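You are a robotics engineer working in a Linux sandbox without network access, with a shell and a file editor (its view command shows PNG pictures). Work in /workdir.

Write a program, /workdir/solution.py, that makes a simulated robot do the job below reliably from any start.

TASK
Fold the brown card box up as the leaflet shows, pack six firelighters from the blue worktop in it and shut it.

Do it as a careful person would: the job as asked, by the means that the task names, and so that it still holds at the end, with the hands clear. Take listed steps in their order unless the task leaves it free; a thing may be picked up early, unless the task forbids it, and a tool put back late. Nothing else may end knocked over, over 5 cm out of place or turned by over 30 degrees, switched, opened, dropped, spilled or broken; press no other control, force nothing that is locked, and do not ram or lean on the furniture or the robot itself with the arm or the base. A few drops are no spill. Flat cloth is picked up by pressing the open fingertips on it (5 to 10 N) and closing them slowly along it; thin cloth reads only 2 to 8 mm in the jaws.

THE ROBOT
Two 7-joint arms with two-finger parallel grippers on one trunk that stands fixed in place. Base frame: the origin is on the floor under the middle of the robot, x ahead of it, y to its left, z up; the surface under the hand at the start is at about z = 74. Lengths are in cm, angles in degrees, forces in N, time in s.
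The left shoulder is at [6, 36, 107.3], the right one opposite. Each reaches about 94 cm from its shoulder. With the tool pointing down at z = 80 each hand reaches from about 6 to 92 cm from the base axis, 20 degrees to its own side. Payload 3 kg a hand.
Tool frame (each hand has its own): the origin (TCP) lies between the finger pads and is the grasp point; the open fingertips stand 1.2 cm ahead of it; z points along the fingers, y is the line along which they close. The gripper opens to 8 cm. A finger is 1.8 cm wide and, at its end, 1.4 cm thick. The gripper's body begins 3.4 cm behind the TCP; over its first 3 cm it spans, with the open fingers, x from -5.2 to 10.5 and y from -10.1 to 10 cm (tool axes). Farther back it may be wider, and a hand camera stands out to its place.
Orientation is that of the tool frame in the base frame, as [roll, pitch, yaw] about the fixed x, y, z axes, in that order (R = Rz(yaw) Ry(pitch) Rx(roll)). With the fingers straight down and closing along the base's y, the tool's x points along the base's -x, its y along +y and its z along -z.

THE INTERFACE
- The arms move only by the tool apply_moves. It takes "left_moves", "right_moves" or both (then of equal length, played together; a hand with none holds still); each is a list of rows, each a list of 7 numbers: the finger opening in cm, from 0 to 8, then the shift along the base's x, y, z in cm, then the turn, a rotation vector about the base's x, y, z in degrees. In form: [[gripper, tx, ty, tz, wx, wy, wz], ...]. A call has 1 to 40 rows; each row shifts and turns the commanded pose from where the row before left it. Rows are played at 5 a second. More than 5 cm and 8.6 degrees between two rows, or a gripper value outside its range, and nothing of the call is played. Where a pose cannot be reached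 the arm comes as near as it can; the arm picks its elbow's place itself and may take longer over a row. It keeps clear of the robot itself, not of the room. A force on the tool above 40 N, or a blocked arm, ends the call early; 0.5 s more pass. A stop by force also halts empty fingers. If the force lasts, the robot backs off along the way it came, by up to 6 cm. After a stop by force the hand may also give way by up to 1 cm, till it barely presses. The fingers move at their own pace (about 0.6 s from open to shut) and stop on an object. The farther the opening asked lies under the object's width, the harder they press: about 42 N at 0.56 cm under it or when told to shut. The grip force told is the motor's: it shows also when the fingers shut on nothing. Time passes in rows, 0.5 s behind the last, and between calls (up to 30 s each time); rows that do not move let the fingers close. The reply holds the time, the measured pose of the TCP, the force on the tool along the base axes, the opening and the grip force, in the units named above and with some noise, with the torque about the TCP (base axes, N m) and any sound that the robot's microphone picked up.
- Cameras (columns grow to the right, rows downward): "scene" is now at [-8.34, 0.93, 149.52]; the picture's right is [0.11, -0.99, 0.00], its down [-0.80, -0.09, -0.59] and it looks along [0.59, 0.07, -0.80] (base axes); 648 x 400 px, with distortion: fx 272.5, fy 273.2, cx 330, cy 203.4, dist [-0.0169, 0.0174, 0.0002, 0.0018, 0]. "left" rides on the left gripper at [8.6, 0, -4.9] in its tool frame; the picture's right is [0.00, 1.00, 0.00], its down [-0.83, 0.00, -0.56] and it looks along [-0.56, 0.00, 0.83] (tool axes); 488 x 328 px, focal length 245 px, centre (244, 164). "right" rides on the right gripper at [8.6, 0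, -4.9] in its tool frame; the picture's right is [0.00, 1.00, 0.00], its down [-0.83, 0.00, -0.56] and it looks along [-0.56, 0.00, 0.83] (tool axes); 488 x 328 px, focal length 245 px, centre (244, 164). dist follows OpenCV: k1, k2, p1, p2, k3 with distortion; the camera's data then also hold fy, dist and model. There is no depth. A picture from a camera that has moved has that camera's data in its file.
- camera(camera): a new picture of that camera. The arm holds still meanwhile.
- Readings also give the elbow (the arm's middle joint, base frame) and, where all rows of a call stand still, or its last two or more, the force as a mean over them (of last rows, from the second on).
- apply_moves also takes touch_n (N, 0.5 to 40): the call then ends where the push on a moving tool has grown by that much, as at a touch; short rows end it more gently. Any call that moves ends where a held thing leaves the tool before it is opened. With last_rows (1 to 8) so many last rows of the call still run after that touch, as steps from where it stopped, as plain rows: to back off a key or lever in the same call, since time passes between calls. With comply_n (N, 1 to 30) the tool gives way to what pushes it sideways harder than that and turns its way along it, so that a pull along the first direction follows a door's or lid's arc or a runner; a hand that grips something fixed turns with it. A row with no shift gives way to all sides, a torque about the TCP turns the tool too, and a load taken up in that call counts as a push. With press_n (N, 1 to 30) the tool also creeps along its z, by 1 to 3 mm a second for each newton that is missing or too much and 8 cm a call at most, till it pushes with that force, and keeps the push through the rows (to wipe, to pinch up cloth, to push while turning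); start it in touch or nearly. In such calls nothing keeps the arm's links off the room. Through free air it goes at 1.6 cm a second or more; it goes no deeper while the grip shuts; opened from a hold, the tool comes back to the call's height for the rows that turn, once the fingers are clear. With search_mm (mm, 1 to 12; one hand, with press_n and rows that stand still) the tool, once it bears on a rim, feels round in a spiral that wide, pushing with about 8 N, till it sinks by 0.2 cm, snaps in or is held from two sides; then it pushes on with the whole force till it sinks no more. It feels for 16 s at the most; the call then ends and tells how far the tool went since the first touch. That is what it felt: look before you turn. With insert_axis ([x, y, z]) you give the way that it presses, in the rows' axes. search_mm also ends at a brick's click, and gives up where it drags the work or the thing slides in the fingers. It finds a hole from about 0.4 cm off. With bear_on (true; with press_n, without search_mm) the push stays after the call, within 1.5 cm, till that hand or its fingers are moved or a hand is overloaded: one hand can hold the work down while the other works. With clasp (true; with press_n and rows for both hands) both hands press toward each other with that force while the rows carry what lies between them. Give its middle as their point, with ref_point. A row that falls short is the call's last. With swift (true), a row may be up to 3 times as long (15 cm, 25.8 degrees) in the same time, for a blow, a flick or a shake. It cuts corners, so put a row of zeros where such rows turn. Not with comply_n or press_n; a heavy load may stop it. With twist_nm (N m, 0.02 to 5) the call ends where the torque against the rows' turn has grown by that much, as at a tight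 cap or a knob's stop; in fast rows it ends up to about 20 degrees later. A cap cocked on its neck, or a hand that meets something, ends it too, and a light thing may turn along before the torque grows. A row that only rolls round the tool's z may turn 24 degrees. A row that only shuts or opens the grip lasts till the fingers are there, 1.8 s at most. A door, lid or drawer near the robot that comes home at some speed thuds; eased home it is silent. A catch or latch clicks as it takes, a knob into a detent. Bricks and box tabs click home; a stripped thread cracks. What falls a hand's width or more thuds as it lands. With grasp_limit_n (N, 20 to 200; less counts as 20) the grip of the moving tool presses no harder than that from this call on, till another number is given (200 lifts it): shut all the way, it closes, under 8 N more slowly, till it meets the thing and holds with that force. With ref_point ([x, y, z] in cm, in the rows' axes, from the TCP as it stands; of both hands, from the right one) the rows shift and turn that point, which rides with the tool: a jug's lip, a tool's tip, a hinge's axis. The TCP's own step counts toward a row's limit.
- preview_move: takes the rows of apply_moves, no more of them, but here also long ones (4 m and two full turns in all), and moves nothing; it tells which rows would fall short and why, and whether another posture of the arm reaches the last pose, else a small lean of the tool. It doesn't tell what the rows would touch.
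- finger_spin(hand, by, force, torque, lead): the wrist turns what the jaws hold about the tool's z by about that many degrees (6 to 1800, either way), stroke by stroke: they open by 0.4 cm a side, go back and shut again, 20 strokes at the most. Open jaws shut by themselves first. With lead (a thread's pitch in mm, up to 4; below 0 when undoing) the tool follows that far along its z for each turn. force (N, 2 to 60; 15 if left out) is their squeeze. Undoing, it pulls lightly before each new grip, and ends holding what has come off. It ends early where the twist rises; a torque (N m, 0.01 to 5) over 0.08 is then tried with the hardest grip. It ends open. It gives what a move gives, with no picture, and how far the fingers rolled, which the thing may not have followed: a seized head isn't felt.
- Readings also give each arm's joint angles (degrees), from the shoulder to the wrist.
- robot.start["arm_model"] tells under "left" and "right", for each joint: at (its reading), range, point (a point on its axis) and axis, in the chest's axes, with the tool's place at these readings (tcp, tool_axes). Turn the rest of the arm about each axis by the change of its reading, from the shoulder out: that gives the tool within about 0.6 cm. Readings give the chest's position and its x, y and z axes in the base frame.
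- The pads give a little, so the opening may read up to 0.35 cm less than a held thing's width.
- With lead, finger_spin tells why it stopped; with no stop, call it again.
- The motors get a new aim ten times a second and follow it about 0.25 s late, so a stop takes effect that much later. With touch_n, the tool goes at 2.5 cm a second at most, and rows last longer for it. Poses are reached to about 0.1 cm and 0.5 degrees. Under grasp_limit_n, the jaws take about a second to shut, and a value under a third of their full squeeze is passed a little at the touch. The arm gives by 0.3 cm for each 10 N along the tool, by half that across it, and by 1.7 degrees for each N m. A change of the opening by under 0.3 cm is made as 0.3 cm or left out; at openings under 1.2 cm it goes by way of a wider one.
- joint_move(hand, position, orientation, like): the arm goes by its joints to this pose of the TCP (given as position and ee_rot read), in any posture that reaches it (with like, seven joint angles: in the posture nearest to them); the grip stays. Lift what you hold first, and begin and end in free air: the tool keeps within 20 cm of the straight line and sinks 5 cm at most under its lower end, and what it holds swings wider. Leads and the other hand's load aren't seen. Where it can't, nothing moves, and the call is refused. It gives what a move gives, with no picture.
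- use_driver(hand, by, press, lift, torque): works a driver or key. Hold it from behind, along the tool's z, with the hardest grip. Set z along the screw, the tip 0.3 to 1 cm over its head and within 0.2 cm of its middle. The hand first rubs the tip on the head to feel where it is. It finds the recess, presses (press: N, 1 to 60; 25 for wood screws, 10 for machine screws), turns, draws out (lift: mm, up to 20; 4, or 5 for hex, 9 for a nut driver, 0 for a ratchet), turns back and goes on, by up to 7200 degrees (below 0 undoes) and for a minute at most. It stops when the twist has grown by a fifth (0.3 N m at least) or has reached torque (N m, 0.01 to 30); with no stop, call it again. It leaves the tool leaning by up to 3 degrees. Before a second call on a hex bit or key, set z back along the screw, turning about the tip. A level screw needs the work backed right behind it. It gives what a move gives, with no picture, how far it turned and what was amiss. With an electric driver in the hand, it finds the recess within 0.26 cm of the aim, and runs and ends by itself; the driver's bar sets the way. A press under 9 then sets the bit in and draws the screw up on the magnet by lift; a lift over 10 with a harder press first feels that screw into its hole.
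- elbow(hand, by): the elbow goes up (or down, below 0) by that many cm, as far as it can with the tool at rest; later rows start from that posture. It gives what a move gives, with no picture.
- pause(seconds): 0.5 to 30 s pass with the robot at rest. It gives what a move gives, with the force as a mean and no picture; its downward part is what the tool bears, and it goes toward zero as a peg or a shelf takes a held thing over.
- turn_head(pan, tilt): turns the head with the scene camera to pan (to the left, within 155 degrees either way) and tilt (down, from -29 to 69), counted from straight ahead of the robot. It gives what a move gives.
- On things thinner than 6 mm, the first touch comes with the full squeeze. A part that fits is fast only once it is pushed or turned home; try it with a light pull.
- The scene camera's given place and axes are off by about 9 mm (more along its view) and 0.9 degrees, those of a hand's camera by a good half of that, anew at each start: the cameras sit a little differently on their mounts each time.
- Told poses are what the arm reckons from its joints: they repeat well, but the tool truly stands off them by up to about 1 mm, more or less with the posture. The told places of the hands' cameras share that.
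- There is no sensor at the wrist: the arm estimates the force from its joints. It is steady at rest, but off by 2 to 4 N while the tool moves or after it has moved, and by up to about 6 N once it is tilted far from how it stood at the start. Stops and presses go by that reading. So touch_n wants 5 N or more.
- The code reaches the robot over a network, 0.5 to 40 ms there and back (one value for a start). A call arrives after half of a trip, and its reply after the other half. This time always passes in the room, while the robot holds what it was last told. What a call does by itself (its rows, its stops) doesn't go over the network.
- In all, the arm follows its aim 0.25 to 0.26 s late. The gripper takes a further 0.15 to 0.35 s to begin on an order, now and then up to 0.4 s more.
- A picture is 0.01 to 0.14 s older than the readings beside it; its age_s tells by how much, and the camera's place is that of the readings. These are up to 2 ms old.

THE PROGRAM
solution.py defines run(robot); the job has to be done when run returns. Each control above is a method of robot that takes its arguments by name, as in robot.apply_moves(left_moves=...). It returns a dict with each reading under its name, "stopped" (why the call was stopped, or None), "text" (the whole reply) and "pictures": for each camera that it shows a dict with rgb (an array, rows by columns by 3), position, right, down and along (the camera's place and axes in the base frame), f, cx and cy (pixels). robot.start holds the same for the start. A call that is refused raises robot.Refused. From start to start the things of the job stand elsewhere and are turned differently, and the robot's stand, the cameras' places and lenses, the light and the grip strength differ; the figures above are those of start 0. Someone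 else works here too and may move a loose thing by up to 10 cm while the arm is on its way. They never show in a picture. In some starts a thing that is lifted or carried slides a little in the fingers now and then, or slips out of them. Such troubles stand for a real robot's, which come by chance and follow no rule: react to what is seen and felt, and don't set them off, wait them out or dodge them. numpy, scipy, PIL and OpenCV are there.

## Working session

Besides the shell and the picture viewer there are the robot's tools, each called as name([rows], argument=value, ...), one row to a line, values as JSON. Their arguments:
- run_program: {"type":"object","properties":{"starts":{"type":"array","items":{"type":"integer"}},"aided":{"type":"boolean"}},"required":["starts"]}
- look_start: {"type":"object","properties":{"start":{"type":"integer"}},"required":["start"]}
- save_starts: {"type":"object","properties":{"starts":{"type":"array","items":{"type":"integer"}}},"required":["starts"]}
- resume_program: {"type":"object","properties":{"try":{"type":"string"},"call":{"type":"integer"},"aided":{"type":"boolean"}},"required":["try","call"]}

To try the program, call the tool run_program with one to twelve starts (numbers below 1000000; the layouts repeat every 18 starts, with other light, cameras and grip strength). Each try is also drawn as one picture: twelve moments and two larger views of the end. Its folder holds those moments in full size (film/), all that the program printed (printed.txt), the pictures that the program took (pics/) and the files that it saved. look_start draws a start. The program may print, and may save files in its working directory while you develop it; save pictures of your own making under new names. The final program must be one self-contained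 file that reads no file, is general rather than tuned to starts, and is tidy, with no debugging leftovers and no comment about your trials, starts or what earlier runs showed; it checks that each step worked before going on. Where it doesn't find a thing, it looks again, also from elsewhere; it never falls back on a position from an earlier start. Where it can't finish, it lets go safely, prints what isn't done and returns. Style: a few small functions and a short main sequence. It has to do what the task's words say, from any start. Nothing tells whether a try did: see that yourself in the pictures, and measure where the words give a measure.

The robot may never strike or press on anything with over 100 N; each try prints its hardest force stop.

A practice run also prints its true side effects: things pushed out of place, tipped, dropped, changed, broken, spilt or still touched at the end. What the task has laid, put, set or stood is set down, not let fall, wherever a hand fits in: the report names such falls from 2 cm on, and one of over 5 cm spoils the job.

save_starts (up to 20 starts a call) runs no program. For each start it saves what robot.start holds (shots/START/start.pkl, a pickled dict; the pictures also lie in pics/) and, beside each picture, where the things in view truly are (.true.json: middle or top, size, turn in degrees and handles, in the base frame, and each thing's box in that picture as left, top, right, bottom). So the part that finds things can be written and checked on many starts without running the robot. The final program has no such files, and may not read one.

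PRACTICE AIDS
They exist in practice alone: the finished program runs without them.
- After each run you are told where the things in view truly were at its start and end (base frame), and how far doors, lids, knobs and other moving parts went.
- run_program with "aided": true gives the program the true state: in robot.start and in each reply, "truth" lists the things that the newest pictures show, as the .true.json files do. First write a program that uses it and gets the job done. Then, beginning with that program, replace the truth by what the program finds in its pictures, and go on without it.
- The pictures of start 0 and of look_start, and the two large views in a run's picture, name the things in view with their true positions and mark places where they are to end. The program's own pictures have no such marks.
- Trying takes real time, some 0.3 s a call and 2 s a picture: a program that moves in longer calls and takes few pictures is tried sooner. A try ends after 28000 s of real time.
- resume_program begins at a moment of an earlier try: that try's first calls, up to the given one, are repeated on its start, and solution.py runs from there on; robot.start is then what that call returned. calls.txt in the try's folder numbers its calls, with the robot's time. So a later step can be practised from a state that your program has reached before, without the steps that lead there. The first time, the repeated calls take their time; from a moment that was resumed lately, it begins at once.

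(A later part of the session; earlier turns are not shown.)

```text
truly, parts that move: brown card box left side turns from 90 (shut) to 0 (open) degrees: 0 at the start, 0 to 151 on the way, 90.2 at the end; brown card box left back ear turns from 90 (shut) to 0 (open) degrees: 0 at the start, -38.8 to 139.4 on the way, 89.3 at the end; brown card box left front ear turns from 90 (shut) to 0 (open) degrees: 0 at the start, -38.2 to 140.5 on the way, 89.5 at the end; brown card box front wall turns from 90 (shut) to 0 (open) degrees: -0 at the start, -0.7 to 90.9 on the way, 89.2 at the end; brown card box back wall turns from 90 (shut) to 0 (open) degrees: -0 at the start, -0.3 to 90.6 on the way, 86.8 at the end; brown card box right side turns from 90 (shut) to 0 (open) degrees: 0 at the start, 0 to 148.8 on the way, 89.2 at the end; brown card box wall top turns from 90 (shut) to 0 (open) degrees: -0 at the start, -0.1 to 97.9 on the way, 86.5 at the end; brown card box right front ear turns from 90 (shut) to 0 (open) degrees: 0 at the start, -30 to 138.6 on the way, 89.5 at the end
The box is folded, packed and shut.

start 118: the program ran to its end; ended at 1588 s after 832 calls; force stops 0; side effects: none; picture: runs/072_start118/film.png
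truly, at the start (base frame, cm): brown card box middle [51.5, 1.6, 74.1], turned -101.0 degrees; firelighter middle [66.8, 17.7, 75.3], turned 21.0 degrees; brown card box inside top [51.7, 1.6, 74.3], turned -101.0 degrees; firelighter middle [56.6, -24.5, 75.3], turned 129.0 degrees; firelighter middle [47.6, -28.9, 75.3], turned 96.0 degrees; firelighter middle [38.1, 23.3, 75.3], turned -6.0 degrees; firelighter middle [45.9, 21.9, 75.3], turned -106.0 degrees; firelighter middle [36.9, -24.3, 75.3], turned 97.0 degrees; brown card box left front ear middle [44.6, 14.3, 74.1], turned to 0.0 degrees (shut 90.0, open 0.0); brown card box left side middle [53.7, 12.5, 74.1], turned to 0.0 degrees (shut 90.0, open 0.0); brown card box left back ear middle [62.5, 10.8, 74.1], turned to 0.0 degrees (shut 90.0, open 0.0); brown card box front wall middle [42.6, 3.4, 74.1], turned to -0.0 degrees (shut 90.0, open 0.0); brown card box wall top middle [40.3, 3.8, 74.1], turned to -0.0 degrees (shut 90.0, open 0.0); brown card box inner wall middle [38.1, 4.3, 74.1], turned to 0.0 degrees (shut 90.0, open 0.0); brown card box back wall middle [60.5, -0.1, 74.1], turned to -0.0 degrees (shut 90.0, open 0.0); brown card box right back ear middle [58.3, -11.0, 74.1], turned to 0.0 degrees (shut 90.0, open 0.0)
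truly, at the end (base frame, cm): brown card box inside top [45.0, 5.8, 74.3], turned -179.0 degrees; brown card box wall top middle [45.0, 12.8, 78.1], turned to 86.7 degrees (shut 90.0, open 0.0); brown card box front wall middle [45.0, 13.2, 76.1], turned to 89.2 degrees (shut 90.0, open 0.0); brown card box lid flap middle [45.0, 12.0, 76.8], turned to 86.8 degrees (shut 90.0, open 0.0); brown card box inner wall middle [45.0, 12.5, 76.2], turned to 92.2 degrees (shut 90.0, open 0.0); brown card box left side middle [54.2, 6.1, 76.1], turned to 89.9 degrees (shut 90.0, open 0.0); brown card box lid middle [45.0, 5.3, 78.2], turned to 92.2 degrees (shut 90.0, open 0.0)
truly, parts that move: brown card box left front ear turns from 90 (shut) to 0 (open) degrees: 0 at the start, -39.9 to 140 on the way, 89.5 at the end; brown card box left side turns from 90 (shut) to 0 (open) degrees: 0 at the start, 0 to 151.4 on the way, 89.9 at the end; brown card box left back ear turns from 90 (shut) to 0 (open) degrees: 0 at the start, -40.5 to 138.7 on the way, 89.2 at the end; brown card box front wall turns from 90 (shut) to 0 (open) degrees: -0 at the start, -0.1 to 90.8 on the way, 89.2 at the end; brown card box wall top turns from 90 (shut) to 0 (open) degrees: -0 at the start, -0.1 to 97 on the way, 86.7 at the end; brown card box inner wall turns from 90 (shut) to 0 (open) degrees: 0 at the start, 0 to 109 on the way, 92.2 at the end; brown card box back wall turns from 90 (shut) to 0 (open) degrees: -0 at the start, -0.3 to 90.6 on the way, 86.6 at the end; brown card box right back ear turns from 90 (shut) to 0 (open) degrees: 0 at the start, -30.8 to 139.9 on the way, 89.2 at the end
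The box is folded, packed and shut.

start 119: the program ran to its end; ended at 1614 s after 826 calls; force stops 0; side effects: none; picture: runs/072_start119/film.png
truly, at the start (base frame, cm): brown card box middle [53.4, -3.1, 74.1], turned -94.0 degrees; firelighter middle [52.0, 16.4, 75.3], turned -101.0 degrees; brown card box inside top [53.5, -3.1, 74.3], turned -94.0 degrees; firelighter middle [56.8, -39.9, 75.3], turned 70.0 degrees; firelighter middle [57.3, 26.7, 75.3], turned -15.0 degrees; firelighter middle [53.0, -25.2, 75.3], turned 50.0 degrees; firelighter middle [59.1, 17.8, 75.3], turned 7.0 degrees; firelighter middle [66.7, -20.5, 75.3], turned 137.0 degrees; brown card box left side middle [54.2, 8.0, 74.1], turned to 0.0 degrees (shut 90.0, open 0.0); brown card box left front ear middle [45.0, 8.6, 74.1], turned to 0.0 degrees (shut 90.0, open 0.0); brown card box left back ear middle [63.2, 7.3, 74.1], turned to 0.0 degrees (shut 90.0, open 0.0); brown card box right front ear middle [43.3, -13.5, 74.1], turned to 0.0 degrees (shut 90.0, open 0.0); brown card box right side middle [52.5, -14.2, 74.1], turned to 0.0 degrees (shut 90.0, open 0.0); brown card box left lid wing middle [72.0, 5.7, 74.1], turned to 0.0 degrees (shut 90.0, open 0.0); brown card box front wall middle [44.3, -2.4, 74.1], turned to -0.0 degrees (shut 90.0, open 0.0); brown card box wall top middle [42.0, -2.3, 74.1], turned to -0.0 degrees (shut 90.0, open 0.0)
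truly, at the end (base frame, cm): brown card box inside top [49.1, 5.9, 74.3], turned -180.0 degrees; brown card box wall top middle [49.1, 13.0, 78.1], turned to 85.6 degrees (shut 90.0, open 0.0); brown card box front wall middle [49.1, 13.3, 76.1], turned to 89.2 degrees (shut 90.0, open 0.0); brown card box lid flap middle [49.1, 12.2, 76.7], turned to 89.3 degrees (shut 90.0, open 0.0); brown card box inner wall middle [49.1, 12.6, 76.2], turned to 93.3 degrees (shut 90.0, open 0.0); brown card box lid middle [49.1, 5.5, 78.1], turned to 90.5 degrees (shut 90.0, open 0.0); brown card box left side middle [58.2, 6.2, 76.1], turned to 90.9 degrees (shut 90.0, open 0.0); brown card box right lid wing middle [40.5, 5.8, 76.7], turned to 93.3 degrees (shut 90.0, open 0.0); brown card box right side middle [39.9, 6.1, 76.1], turned to 88.8 degrees (shut 90.0, open 0.0)
truly, parts that move: brown card box left side turns from 90 (shut) to 0 (open) degrees: 0 at the start, 0 to 151.6 on the way, 90.9 at the end; brown card box left front ear turns from 90 (shut) to 0 (open) degrees: 0 at the start, -40.8 to 140.2 on the way, 89.5 at the end; brown card box left back ear turns from 90 (shut) to 0 (open) degrees: 0 at the start, -41.4 to 140.4 on the way, 89.4 at the end; brown card box right front ear turns from 90 (shut) to 0 (open) degrees: 0 at the start, -26.1 to 140.1 on the way, 89.5 at the end; brown card box right side turns from 90 (shut) to 0 (open) degrees: 0 at the start, 0 to 147.2 on the way, 88.8 at the end; brown card box left lid wing turns from 90 (shut) to 0 (open) degrees: 0 at the start, 0 to 157.7 on the way, 90.3 at the end; brown card box front wall turns from 90 (shut) to 0 (open) degrees: -0 at the start, -0.5 to 90.7 on the way, 89.2 at the end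; brown card box wall top turns from 90 (shut) to 0 (open) degrees: -0 at the start, -0.1 to 98 on the way, 85.6 at the end
The box is folded, packed and shut.
```

```bash
cd /workdir
tail -12 runs/072_start114/calls.txt; tail -3 runs/072_start111/calls.txt; ls runs/072_start114/film | tail -4; sed -n '185,205p' <(grep -v POSTURE runs/071_start38/log.txt) >/dev/null; grep -B8 -A8 "TEXT 196" runs/071_start38/log.txt | sed 's/  */ /g' | cut -c1-250
```

```text
514 1021.1 s apply_moves
515 1025.2 s apply_moves
516 1026.3 s apply_moves
517 1031.0 s apply_moves
518 1037.5 s pause
519 1040.4 s apply_moves
520 1041.7 s apply_moves
521 1042.8 s apply_moves
522 1046.5 s apply_moves
523 1048.6 s apply_moves
524 1049.9 s apply_moves
525 1054.8 s joint_move
421 836.1 s apply_moves
422 838.3 s apply_moves
423 839.6 s apply_moves
08_798s.png
09_899s.png
10_975s.png
11_1055s.png
 JOINT 183 right
LOOK 188 t=327 [49.6 -0.1 90.2] err [ 0. -0.05 0.2 ] Ls:64/63
DO moving the box 188
 . 191 steer:676 l g3.99 F[1 1 0] [49.6 -0.1 74.2 90. ] 
 . 192 pinch:227 l g0.23 F[1 1 1] [49.7 0. 74.2 90. ] 
 . 193 steer:678 l g0.23 F[ 2 -1 0] [50.2 0.2 74.2 0. ] 
 . 194 steer:679 l g3.04 F[ 3 -1 -1] [50.1 0.2 74.2 0. ] 
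 . 195 steer:680 l g3.04 F[3 1 0] [50.1 0.2 74.2 0. ] 
 TEXT 196 ['travel:203', 'rest:211'] left hand out of reach, approached as far as the arm can: row 1 (row 1: joint 5, 6 at its end (1 is at the shoulder); short by 1.1 cm and 1.0 degrees)
 TEXT 197 ['travel:203', 'rest:211'] left hand out of reach, approached as far as the arm can: row 3 (row 3: joint 5, 6 at its end (1 is at the shoulder); short by 2.7 cm and 8.0 degrees)
 TEXT 198 ['travel:203', 'rest:211'] left hand out of reach, approached as far as the arm can: row 1 (row 1: joint 5, 6 at its end (1 is at the shoulder); short by 2.3 cm and 1.0 degrees)
 TEXT 199 ['travel:203', 'rest:211'] left hand out of reach, approached as far as the arm can: row 1 (row 1: joint 5, 6 at its end (1 is at the shoulder); short by 0.9 cm and 3.0 degrees)
 JOINT 200 left
LOOK 205 t=355 [50. 0.2 0.3] err [-0.11 0.02 0.27] Ls:64/63
DO moving the box 205
 . 208 steer:676 l g3.99 F[0 0 1] [50.1 0.2 74.2 0. ] 
 . 209 pinch:227 l g0.23 F[2 0 0] [50.1 0.2 74.2 0. ] 
```

View /workdir/runs/072_start114/film.png

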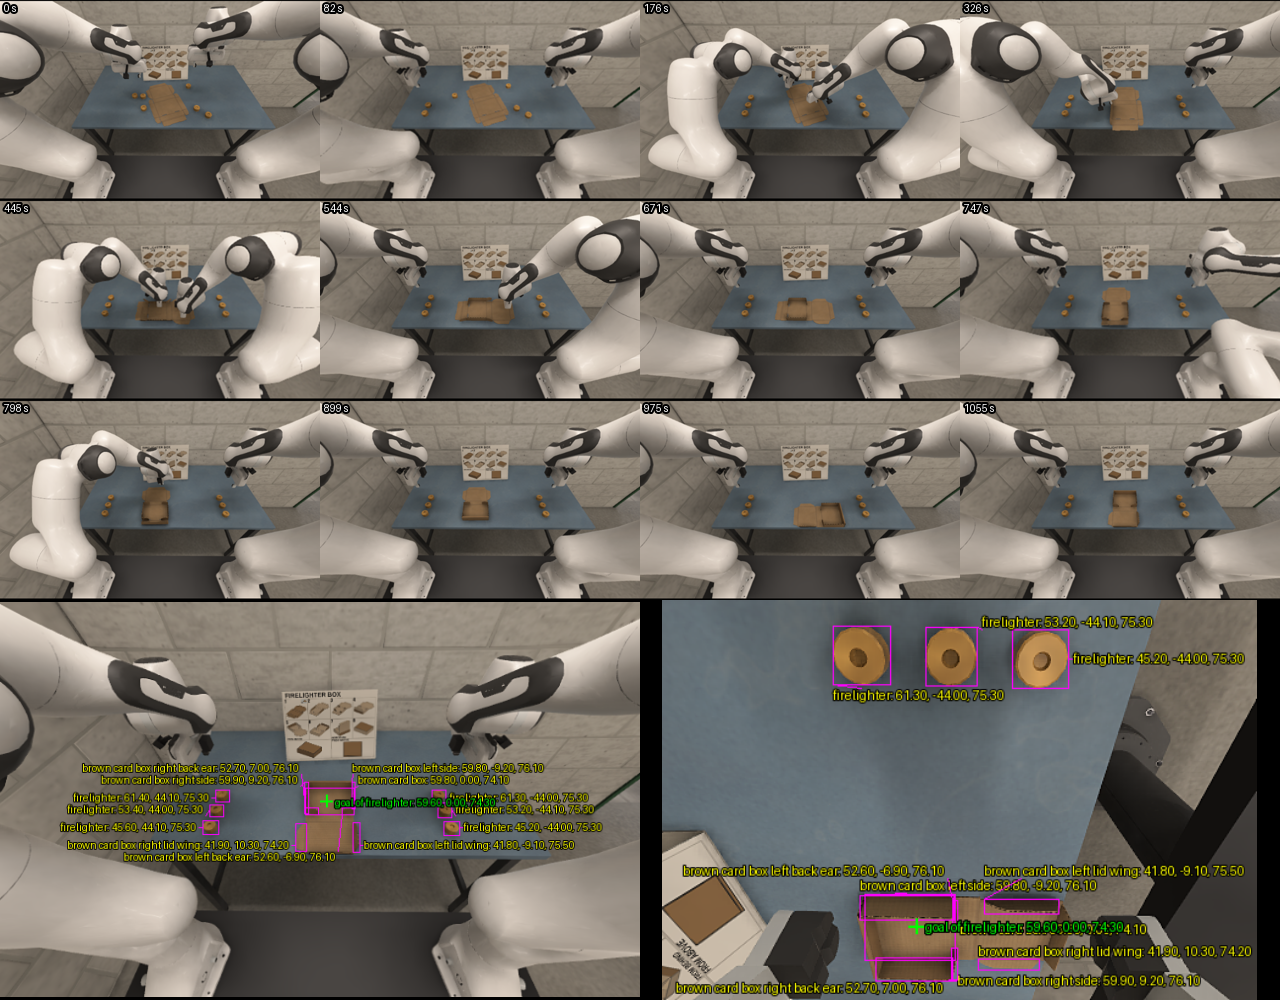

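```bash
cd /workdir; ls; wc -l src/*; cat src/p1_motion.py
```

```text
__pycache__
dev
list.py
list2.py
pics
runs
shots
solution.py
src
src_066
src_067
src_068
src_071
src_072
start0
  253 src/p1_motion.py
  329 src/p2_vision.py
  435 src/p3_steps.py
  199 src/p4_main.py
 1216 total
"""Fold a roll-end card box, pack six firelighters in it and shut it.

Lengths are in cm and angles in degrees. The box has its own frame: the origin lies on
the worktop under the middle of its base, u runs toward the lid and v to the left.
"""
from contextlib import suppress

import cv2
import numpy as np
from scipy.optimize import least_squares
from scipy.spatial.transform import Rotation

TABLE, CARD = 74.0, 0.3
DEPTH = 49   # of the worktop, from its front edge to the leaflet with its brown drawings
TIP, FINGER, HALF_FINGER = 1.22, 1.4, 0.88   # tips ahead of the TCP, thickness, half width
HANDS = ("left", "right")
SIGN = {"left": 1, "right": -1}
OTHER = {"left": "right", "right": "left"}


class Failed(Exception):
    """A step did not go as it should."""


# ---------------------------------------------------------------- geometry

def sin(a):
    return np.sin(np.radians(a))


def cos(a):
    return np.cos(np.radians(a))


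def unit(a):
    return np.array([cos(a), sin(a)])


def heading(d):
    return np.degrees(np.arctan2(d[1], d[0]))


def wrap(a):
    return (a + 180) % 360 - 180


def rx(a):
    return Rotation.from_euler("x", a, degrees=True)


def ry(a):
    return Rotation.from_euler("y", a, degrees=True)


def rz(a):
    return Rotation.from_euler("z", a, degrees=True)


def down(azimuth):
    """Fingers straight down, with the hand's camera toward the azimuth."""
    return rz(azimuth - 180) * ry(180)


def put(point, turn, opening, part=(0, 0, 0)):
    """The pose that brings a part of the tool, given in tool axes, to a point."""
    return np.array(point, float) - turn.apply(part), turn, opening


def raised(pose, by):
    return (pose[0] + (0, 0, by), *pose[1:])


def lean_and_azimuth(turn):
    z = turn.apply([0, 0, 1])
    axis = np.cross([0, 0, -1], z)
    size = np.linalg.norm(axis)
    lean = axis / max(size, 1e-9) * np.arctan2(size, -z[2])
    return lean, heading((Rotation.from_rotvec(-lean) * turn).apply([1, 0, 0]))


def from_shoulder(hand, point):
    return np.array([point[0] - 6, point[1] - 36 * SIGN[hand]])


def twist(hand, point, azimuth):
    """How far the wrist is wound up; it can go from about -25 to 295."""
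    return (SIGN[hand] * (azimuth - heading(from_shoulder(hand, point))) + 45) % 360 - 45


class Frame:
    """An upright frame on the worktop."""

    def __init__(self, x, y, yaw):
        self.origin, self.yaw, self.turn = np.array([x, y, TABLE]), yaw, rz(yaw)

    def __call__(self, *point):
        return self.origin + self.turn.apply(point)

    def put(self, point, turn, opening, part=(0, 0, 0)):
        return put(self(*point), self.turn * turn, opening, part)

    def moved(self, pose, *by):
        return (pose[0] + self.turn.apply(by), *pose[1:])


# ---------------------------------------------------------------- arms

class Arms:
    """Moves the hands along ways: lists of poses (position, orientation, opening)."""

    def __init__(self, robot):
        self.robot, self.reply, self.clicks = robot, robot.start, 0
        self.aim = {hand: (*self.pose(hand), 8) for hand in HANDS}

    def call(self, control, **arguments):
        try:
            reply = getattr(self.robot, control)(**arguments)
        except self.robot.Refused as refusal:
            raise Failed(f"the robot refused a call: {refusal}") from refusal
        self.reply = {**self.reply, **reply}
        self.clicks += sum(line.count("click") for line in reply["text"].splitlines()
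                           if line.startswith("heard"))
        return reply

    def pose(self, hand):
        return (np.array(self.reply[hand + "_position"], float),
                Rotation.from_euler("xyz", self.reply[hand + "_ee_rot"], degrees=True))

    def force(self, hand):
        return np.array(self.reply[hand + "_wrist_force"])

    def width(self, hand):
        return self.reply[hand + "_grip_width"]

    def take_stock(self, *hands):
        """Go on from where the hands really are."""
        for hand in hands:
            self.aim[hand] = (*self.pose(hand), self.aim[hand][2])

    def rows(self, hand, way, step, turn):
        rows = []
        for goal in way:
            shift = goal[0] - self.aim[hand][0]
            spin = (goal[1] * self.aim[hand][1].inv()).as_rotvec(degrees=True)
            n = int(max(np.linalg.norm(shift) / step, np.linalg.norm(spin) / turn) - 1e-6) + 1
            rows += [[float(x) for x in (goal[2], *shift / n, *spin / n)]] * n
            self.aim[hand] = goal
        return rows

    def move(self, ways, step=4.5, turn=8, **options):
        """Play the ways from the last aim on; tell why that stopped, if it did."""
        rows = {hand: self.rows(hand, way, step, turn) for hand, way in ways.items()}
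        n = max(map(len, rows.values()))
        for played in rows.values():
            played += [[played[-1][0], 0, 0, 0, 0, 0, 0]] * (n - len(played))
        for i in range(0, n, 40):
            moves = {hand + "_moves": played[i:i + 40] for hand, played in rows.items()}
            if self.call("apply_moves", **moves, **options)["stopped"]:
                self.take_stock(*HANDS)
                return self.reply["stopped"]
        return None

    def work(self, ways, step=4.5, turn=8, **options):
        """Play ways that nothing should stop."""
        stopped = self.move(ways, step, turn, **options)
        if stopped:
            raise Failed(stopped)

    def is_at(self, hand, goal):
        position, turn = self.pose(hand)
        return (np.linalg.norm(position - goal[0]) < 0.6
                and np.degrees((turn * goal[1].inv()).magnitude()) < 5)

    def go(self, ways, step=4.5):
        """Move through free air and make sure that the hands arrive."""
        for _ in range(2):
            self.take_stock(*ways)
            self.work(ways, step)
            if all(self.is_at(hand, way[-1]) for hand, way in ways.items()):
                return
            ways = {hand: way[-1:] for hand, way in ways.items()}
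        raise Failed("a hand could not get to its place")

    def travel(self, goals, height=95):
        """Go up, across and down, winding the wrists the way they can go."""
        ways = {}
        for hand, goal in goals.items():
            start, turn = self.pose(hand)
            out = from_shoulder(hand, start)   # the arm cannot rise close by its shoulder
            start[:2] += out * max(34 / np.linalg.norm(out) - 1, 0)
            start[2] = max(start[2], height)
            end = np.array([*goal[0][:2], max(goal[0][2], height)])
            (lean0, azimuth0), (lean1, azimuth1) = lean_and_azimuth(turn), lean_and_azimuth(goal[1])
            twist0, twist1 = twist(hand, start, azimuth0), twist(hand, end, azimuth1)
            ways[hand] = [(start, turn, self.aim[hand][2])]
            for t in np.linspace(0, 1, 2 + int(abs(twist1 - twist0) / 60))[1:]:
                point = start + t * (end - start)
                azimuth = (heading(from_shoulder(hand, point))
                           + SIGN[hand] * (twist0 + t * (twist1 - twist0)))
                lean = Rotation.from_rotvec(lean0 + t * (lean1 - lean0))
                ways[hand].append((point, lean * down(azimuth), goal[2]))
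            ways[hand].append(goal)
        self.go(ways)

    def rest(self):
        """Take the hands aside, and unwind an arm whose posture has drifted."""
        homes = {hand: put([52, 40 * s, 101], down(90 * s), 8) for hand, s in SIGN.items()}
        for hands in (HANDS, ["left"], ["right"]):
            if not all(self.is_at(hand, homes[hand]) for hand in hands):
                with suppress(Failed):
                    self.travel({hand: homes[hand] for hand in hands})
        for hand, home in homes.items():
            joints = self.reply[hand + "_joint angles"]
            if self.pose(hand)[0][2] < TABLE + 11:
                raise Failed("a hand cannot leave the worktop")
            if abs(joints[0] - joints[2]) > 20 or not self.is_at(hand, home):
                self.call("joint_move", hand=hand, position=home[0].tolist(),
                          orientation=home[1].as_euler("xyz", degrees=True).tolist(),
                          like=[0, 0, 0, 130, 0, 50, -90])
                self.take_stock(hand)

    def grip(self, hand, opening, rows=2, **options):
        return self.move({hand: [(*self.aim[hand][:2], opening)] * rows}, **options)

    def pinch(self, hand, force, least=0.1, most=0.7):
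        """Shut the jaws and make sure that they hold something of the expected width."""
        self.grip(hand, 0, 3, grasp_limit_n=force)
        if not least < self.width(hand) < most:
            raise Failed("the fingers missed their hold")

    def press(self, hand, force, **options):
        """Bear on what lies just under the fingers, gently at first."""
        self.grip(hand, self.aim[hand][2], 6, press_n=6)
        for _ in range(3):
            self.take_stock(hand)
            if not self.grip(hand, self.aim[hand][2], 8, press_n=force, **options):
                return self.take_stock(hand)
        raise Failed("a hand could not bear on the box")

    def let_go(self):
        """Loosen both hands, draw them back along their fingers and take them aside."""
        self.take_stock(*HANDS)
        ways = {}
        for hand in HANDS:
            position, turn = self.pose(hand)
            opening = min(self.width(hand) + 2.2, 8) if self.width(hand) > 0.15 else 0
            ways[hand] = [(position, turn, opening)] * 4
            ways[hand].append((position - turn.apply([0, 0, 5]), turn, opening))
        self.move(ways, 1.5)
        self.rest()

    def wait(self, seconds):
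        self.call("pause", seconds=seconds)
```

```bash
cd /workdir; cat src/p2_vision.py
```

```text
# ---------------------------------------------------------------- the box

def mirrored(half):
    return half + [(u, -v) for u, v in reversed(half)]


def panels():
    """Name: (parent, a point of the crease, outward direction, outline in the flat blank)."""
    table = {
        "base": (None, (0, 0), 0, mirrored([(-7.16, 9.15), (7.17, 9.15)])),
        "front": ("base", (-7.16, 0), 180, mirrored([(-11.06, 9.15), (-7.16, 9.15)])),
        "top": ("front", (-11.06, 0), 180, mirrored([(-11.71, 8.7), (-11.06, 8.7)])),
        "inner": ("top", (-11.71, 0), 180, mirrored([(-15.3, 8.7), (-11.71, 8.7)])),
        "back": ("base", (7.17, 0), 0, mirrored([(7.17, 9.15), (11.1, 9.15)])),
        "lid": ("back", (11.05, 0), 0, mirrored([(11.05, 8.75), (24.39, 8.75)])),
        "flap": ("lid", (24.39, 0), 0, mirrored([(24.39, 8.15), (27.43, 7.05)])),
    }
    for side, s in SIGN.items():
        for name, parent, (u, v), outward, outline in (
            (" side", "base", (0, 9.15), 90,
             [(-6.83, 9.15), (6.83, 9.15), (6.83, 13.05), (-6.83, 13.05)]),
            (" front ear", side + " side", (-6.83, 11), 180,
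             [(-6.83, 9.4), (-6.83, 12.85), (-9.7, 12.85), (-11.75, 11.9), (-11.75, 9.4)]),
            (" back ear", side + " side", (6.83, 11), 0,
             [(6.83, 9.4), (6.83, 12.85), (9.55, 12.85), (11.55, 11.8), (11.55, 9.4)]),
            (" wing", "lid", (19.5, 8.7), 90,
             [(11.8, 8.7), (12.6, 10.1), (13.8, 11.1), (15.3, 11.7), (22.5, 11.7), (23.7, 8.7)]),
            (" tab", "inner", (0, 0), 0, [(-15.6, 3.2), (-15.6, 6.7), (-15.3, 6.7), (-15.3, 3.2)]),
        ):
            table[side + name] = (parent, (u, s * v), s * outward, [(a, s * b) for a, b in outline])
    return table


PANELS = panels()
SLABS = {name: np.array([(u, v, z) for z in (0, CARD) for u, v in panel[3]])
         for name, panel in PANELS.items()}
FOLDS = [name for name in PANELS if name != "base" and "tab" not in name]


def placings(box):
    """Every panel's turn and shift, for a box given by x, y, yaw and its fold angles."""
    placed = {None: (rz(box["yaw"]).as_matrix(), np.array([box["x"], box["y"], TABLE]))}
    for name, (parent, hinge, outward, _) in PANELS.items():
        axis = np.array([sin(outward), -cos(outward), 0])
        fold = cv2.Rodrigues(axis * np.radians(box.get(name, 0)))[0]
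        pivot = np.array([*hinge, CARD / 2])
        turn, shift = placed[parent]
        placed[name] = turn @ fold, shift + turn @ (pivot - fold @ pivot)
    return placed


def corners(box):
    placed = placings(box)
    return [SLABS[name] @ placed[name][0].T + placed[name][1] for name in PANELS]


# ---------------------------------------------------------------- pictures

def thick(mask, size):
    """What is left of a mask without its slivers."""
    return cv2.erode(mask.astype("u1"), np.ones((size, size))) > 0


class View:
    """One picture. The mount is how far its camera sits off the place that is told."""

    def __init__(self, camera, picture, mount, edge):
        self.camera, self.picture, self.mount, self.edge = camera, picture, mount, edge
        rgb = picture["rgb"] if camera == "scene" else picture["rgb"][:224]   # not the fingers
        rgb = cv2.GaussianBlur(rgb.astype("f4"), (0, 0), 0.7)
        hue = (rgb[..., 0] - rgb[..., 2]) / (rgb.sum(2) + 20)
        worktop = np.median(rgb[hue < np.percentile(hue, 12)], axis=0)
        rgb *= worktop.mean() / worktop
        self.warmth = rgb[..., 0] - rgb[..., 2]
        self.hue = self.warmth / (rgb.sum(2) + 20)   # grey 0.08, card 0.23, firelighter 0.33
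        self.blue = (self.hue < 0.04) & (rgb.sum(2) > 0.4 * worktop.sum())
        self.brown = self.hue > 0.15
        self.card = self.brown & thick(~thick(self.hue > 0.29, 3), 7) & self.nearer(edge + DEPTH)

    def nearer(self, x):
        """The pixels whose rays reach the height of the worktop before they get to x."""
        told, (rows, columns) = self.picture, np.indices(self.hue.shape)
        rays = np.dstack([columns - told["cx"], rows - told["cy"], 0 * rows + told["f"]])
        rays = rays @ np.array([told["right"], told["down"], told["along"]])
        eye = told["position"]
        return rays[..., 0] * (eye[2] - TABLE) < -rays[..., 2] * (x - eye[0])

    def project(self, points, mount=None):
        told, mount = self.picture, self.mount if mount is None else mount
        axes = np.array([told["right"], told["down"], told["along"]], float)
        local = (points - np.array(told["position"])) @ axes.T - mount[:3]
        local = local @ cv2.Rodrigues(np.radians(mount[3:]))[0]
        flat = local[..., :2] / np.maximum(local[..., 2:], 1)
        k1, k2, p1, p2, _ = told.get("dist", [0] * 5)
        r2 = np.minimum((flat ** 2).sum(-1, keepdims=True), 4)
        flat = flat * (1 + k1 * r2 + k2 * r2 ** 2 + 2 * flat @ [[p2], [p1]]) + r2 * [p2, p1]
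        return flat * [told["f"], told.get("fy", told["f"])] + [told["cx"], told["cy"]]

    def read(self, image, pixels):
        pixels = pixels.astype("f4")
        return cv2.remap(image.astype("f4"), pixels[..., 0], pixels[..., 1], cv2.INTER_LINEAR)

    def plan(self, xs, ys, height):
        """The pixels of a level grid."""
        grid = np.stack(np.meshgrid(xs, ys, TABLE + height, indexing="ij"), -1)
        return self.project(grid[:, :, 0])

    def draw(self, solids):
        mask = np.zeros(self.hue.shape, "u1")
        for solid in solids:
            hull = cv2.convexHull((self.project(solid) * 16).astype("i4"))
            cv2.fillConvexPoly(mask, hull, 1, shift=4)
        return mask > 0

    def misfit(self, solids):
        """The pixels that gainsay the solids' being there."""
        return np.where(self.draw(solids), ~self.brown, self.card)

    def shows(self, solids):
        drawn = self.draw(solids)
        wrong = thick(self.misfit(solids), 5) & ~thick(~drawn, 21)
        return wrong.sum() < 0.004 * drawn.sum()

    def outline(self, solids):
        """Points on the outer rim of the solids: pairs of corners, shares and normals."""
        pairs, shares, first = [], [], 0
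        pixels = self.project(np.concatenate(solids))
        for solid in solids:
            hull = first + cv2.convexHull(pixels[first:first + len(solid)].astype("f4"),
                                          returnPoints=False)[:, 0]
            for a, b in zip(hull, np.roll(hull, -1)):
                n = int(min(np.linalg.norm(pixels[b] - pixels[a]), 600) / 4)
                pairs += [(a, b)] * n
                shares += [(i + 0.5) / n for i in range(n)]
            first += len(solid)
        pairs, shares = np.array(pairs, int).reshape(-1, 2), np.array(shares)[:, None]
        along = pixels[pairs[:, 1]] - pixels[pairs[:, 0]]
        normals = along[:, ::-1] * [1, -1] / np.linalg.norm(along, axis=1, keepdims=True)
        points = pixels[pairs[:, 0]] + shares * along
        beyond = points[:, None] + normals[:, None] * [[2], [4]]
        free = self.read(self.draw(solids), beyond).max(1) < 0.1
        return pairs[free], shares[free], normals[free], points[free]

    def rim(self, points, normals, reach):
        """How far along each normal brown gives way to something else, and whether it does."""
        steps = np.arange(-reach - 2, reach + 2.1, 0.5)
        lines = points[:, None] + normals[:, None] * steps[:, None]
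        warmth, hue = self.read(self.warmth, lines), self.read(self.hue, lines)
        inside = self.read(np.ones_like(self.hue), lines).min(1) > 0.99
        drop = (hue[:, :-8] - hue[:, 8:]) * (hue[:, :-8] > 0.15) * (hue[:, 8:] < 0.13)
        rows, best = np.arange(len(points)), (drop * (1 - 0.02 * abs(steps[4:-4]))).argmax(1)
        found = inside & (drop[rows, best] > 0.09)
        around = warmth[rows[:, None], best[:, None] + np.arange(9)]
        high, low = around[:, :1], around[:, -1:]
        share = np.clip((around - low) / np.maximum(high - low, 1), 0, 1).sum(1)
        return steps[best] + 0.5 * (share - 0.5), found

    def firelighters(self):
        """The middles of the bright orange rings between the worktop's edge and the leaflet."""
        xs, ys = self.edge + np.arange(-3, DEPTH + 3, 0.1), np.arange(-68, 68, 0.1)
        pixels = self.plan(xs, ys, 2.7)
        r = 0.1 * np.hypot(*np.mgrid[-29:30, -29:30])
        face, around = (r > 0.9) & (r < 2.2), (r > 2.35) & (r < 2.9)

        def mean(image, ring):
            return cv2.filter2D(self.read(image, pixels), -1, ring / ring.sum())

        score = mean(self.warmth, face) - mean(self.warmth, around)
        peaks = (score == cv2.dilate(score, np.ones((55, 55)))) & (mean(self.hue, r < 1.7) > 0.27)
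        return [np.array([xs[i], ys[j]]) for i, j in np.argwhere(peaks & (score > 13))
                if xs[i] < self.edge + DEPTH]

    def edges(self):
        """Where the worktop begins, seen from the robot, along a number of lines."""
        xs = np.arange(17, 45, 0.05)
        pixels = self.plan(xs, np.arange(-40, 41), 0)
        blue = self.read(self.blue, pixels) > 0.5
        bare = self.read(~self.brown, pixels) > 0.99
        return [xs[i] for j, i in enumerate(np.argmax(blue, axis=0))
                if i > 20 and bare[i - 20:i, j].all() and blue[i:i + 30, j].all()]


def search(views, box, steps):
    """Change the box's numbers, one at a time and ever finer, till it covers what is seen."""
    def cost(trial):
        solids = corners(trial)
        return (sum(view.misfit(solids).sum() for view in views)
                + sum(30 * abs(trial[name] - box[name]) / step for name, step in steps.items()))

    best = box
    for share in (1, 1, 0.4, 0.4, 0.15):
        for name, step in steps.items():
            values = best[name] + share * step * np.arange(-3, 4)
            best = min(({**best, name: value} for value in values
                        if name not in FOLDS or -20 <= value <= 135), key=cost)
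    return best


def refine(views, box, spread, mounts=(), reaches=(6, 3, 2)):
    """Fit the box, and the mounts of the named cameras, to the rims in the views.

    The spread tells which of the box's numbers are free, and how far off each may be.
    """
    names = list(spread)
    cameras = {view.camera: view.mount for view in views if view.camera in mounts}
    guess = np.concatenate([[box[name] for name in names], *cameras.values()])
    scale = np.concatenate([list(spread.values()), np.ones(6 * len(cameras))])

    def unpack(values):
        return ({**box, **dict(zip(names, values))},
                dict(zip(cameras, values[len(names):].reshape(-1, 6))))

    def misses(values):
        trial, moved = unpack(values)
        points, found = np.concatenate(corners(trial)), []
        for view, (pairs, shares, normals, seen) in zip(views, rims):
            spots = points[pairs[:, 0]] * (1 - shares) + points[pairs[:, 1]] * shares
            found.append(((view.project(spots, moved.get(view.camera)) - seen) * normals).sum(1))
        return np.concatenate([*found, (values - guess) / scale])

    values = guess
    for reach in reaches:
        rims, solids = [], corners(unpack(values)[0])
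        for view in views:
            pairs, shares, normals, points = view.outline(solids)
            offsets, found = view.rim(points, normals, reach)
            seen = points + normals * offsets[:, None]
            rims.append((pairs[found], shares[found], normals[found], seen[found]))
        values = least_squares(misses, values, loss="cauchy", f_scale=reach / 3,
                               x_scale=scale, max_nfev=12).x
        for camera, mount in unpack(values)[1].items():
            cameras[camera][:] = mount
    return unpack(values)[0]


PLACE = {"x": 4, "y": 4, "yaw": 10}


def locate(view, box):
    """Search for the box all over the worktop, turned any way."""
    starts = ({**box, "x": 48, "y": 0, "yaw": yaw} for yaw in range(0, 360, 60))
    return min((search([view], start, PLACE) for start in starts),
               key=lambda found: view.misfit(corners(found)).sum())


class Job:
    """What is known of the box and the worktop, and the looks that keep it up to date."""

    def __init__(self, robot):
        self.arms, self.edge, self.scene = Arms(robot), np.inf, None
        self.flat_card = CARD   # what the right jaws read on it
        self.mounts = {camera: np.zeros(6) for camera in ("scene", *HANDS)}
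        self.box = dict.fromkeys([*PLACE, *FOLDS], 0.0)

    @property
    def frame(self):
        return Frame(*(self.box[name] for name in PLACE))

    def spot(self, panel, u, v, z, **angles):
        """Where a point of the flat blank lies in the box's frame, with these folds changed."""
        turn, shift = placings({**self.box, **dict.fromkeys(PLACE, 0), **angles})[panel]
        return turn @ (u, v, z) + shift - (0, 0, TABLE)

    def view(self, camera):
        picture = self.arms.call("camera", camera=camera)["pictures"][camera]
        return View(camera, picture, self.mounts[camera], self.edge)

    def overview(self):
        self.arms.rest()
        self.scene = self.view("scene")

    def side_views(self, forward=0, height=101):
        """Look at the box with both hands, from its left and right."""
        x, y, _ = self.frame(6, 0, 0)
        x, y = np.clip(x, 43, 60) + forward, np.clip(y, -14, 14)
        self.arms.travel({hand: put([x, y + 19 * s, height], down(90 * s), 8)
                          for hand, s in SIGN.items()})
        return [self.view(hand) for hand in HANDS]

    def survey(self):
        """Find the flat blank, tune the cameras on it and measure the worktop's edge."""
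        for forward in (0, 4, -1):
            for mount in self.mounts.values():
                mount[:] = 0
            self.overview()
            self.box = locate(self.scene, self.box)
            views, middle = self.side_views(forward, 104), self.frame(6, 0, 0)
            for hand, s in SIGN.items():
                self.arms.rest()
                for azimuth, distance, tilt, shift in ((75, 36, 10, 2), (100, 36, 0, -14),
                                                       (120, 30, 34, -3), (185, 38, 0, 3)):
                    turn = rz(azimuth * s) * ry(-tilt) * down(0)
                    target = (np.clip(middle[0], 52, 56) + shift, s * max(s * middle[1], 0), TABLE)
                    eye = target - distance * turn.apply([-0.65, 0, 0.76])
                    self.arms.travel({hand: put(eye, turn, 8, (8.6, 0, -4.9))})
                    views.append(self.view(hand))
            self.overview()
            self.box = refine([self.scene, *views], self.box, PLACE, self.mounts, (16, 10, 6, 3, 2))
            edges = [x for view in views for x in view.edges()]
            if len(edges) > 5 and all(view.shows(corners(self.box)) for view in views):
                self.edge = np.median(edges)
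                return
        raise Failed("the flat blank was not found")

    def look(self, folds=()):
        """Measure the box anew, and above all the folds that have been worked on."""
        for forward, height in ((0, 101), (5, 106), (-1, 110)):
            self.overview()
            self.box = search([self.scene], self.box, PLACE)
            views = [self.scene, *self.side_views(forward, height)]
            self.box = search(views, self.box,
                              {**dict.fromkeys(folds, 25), "x": 0.5, "y": 0.5, "yaw": 1.5})
            spread = {name: 5 if name in folds else 0.5 for name in FOLDS}
            self.box = refine(views, self.box, {**spread, **PLACE})
            if all(view.shows(corners(self.box)) for view in views):
                return self.arms.rest()
            self.box, folds = locate(self.scene, self.box), FOLDS
        raise Failed("the box could not be made out")

    def check_box(self):
        """See that the box has stayed where it was at the last overview."""
        if thick(self.scene.card & self.view("scene").blue, 3).sum() > 20:
            raise Failed("the box has been moved")

    def approach(self, goals):
        self.arms.travel(goals)
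        self.check_box()
```

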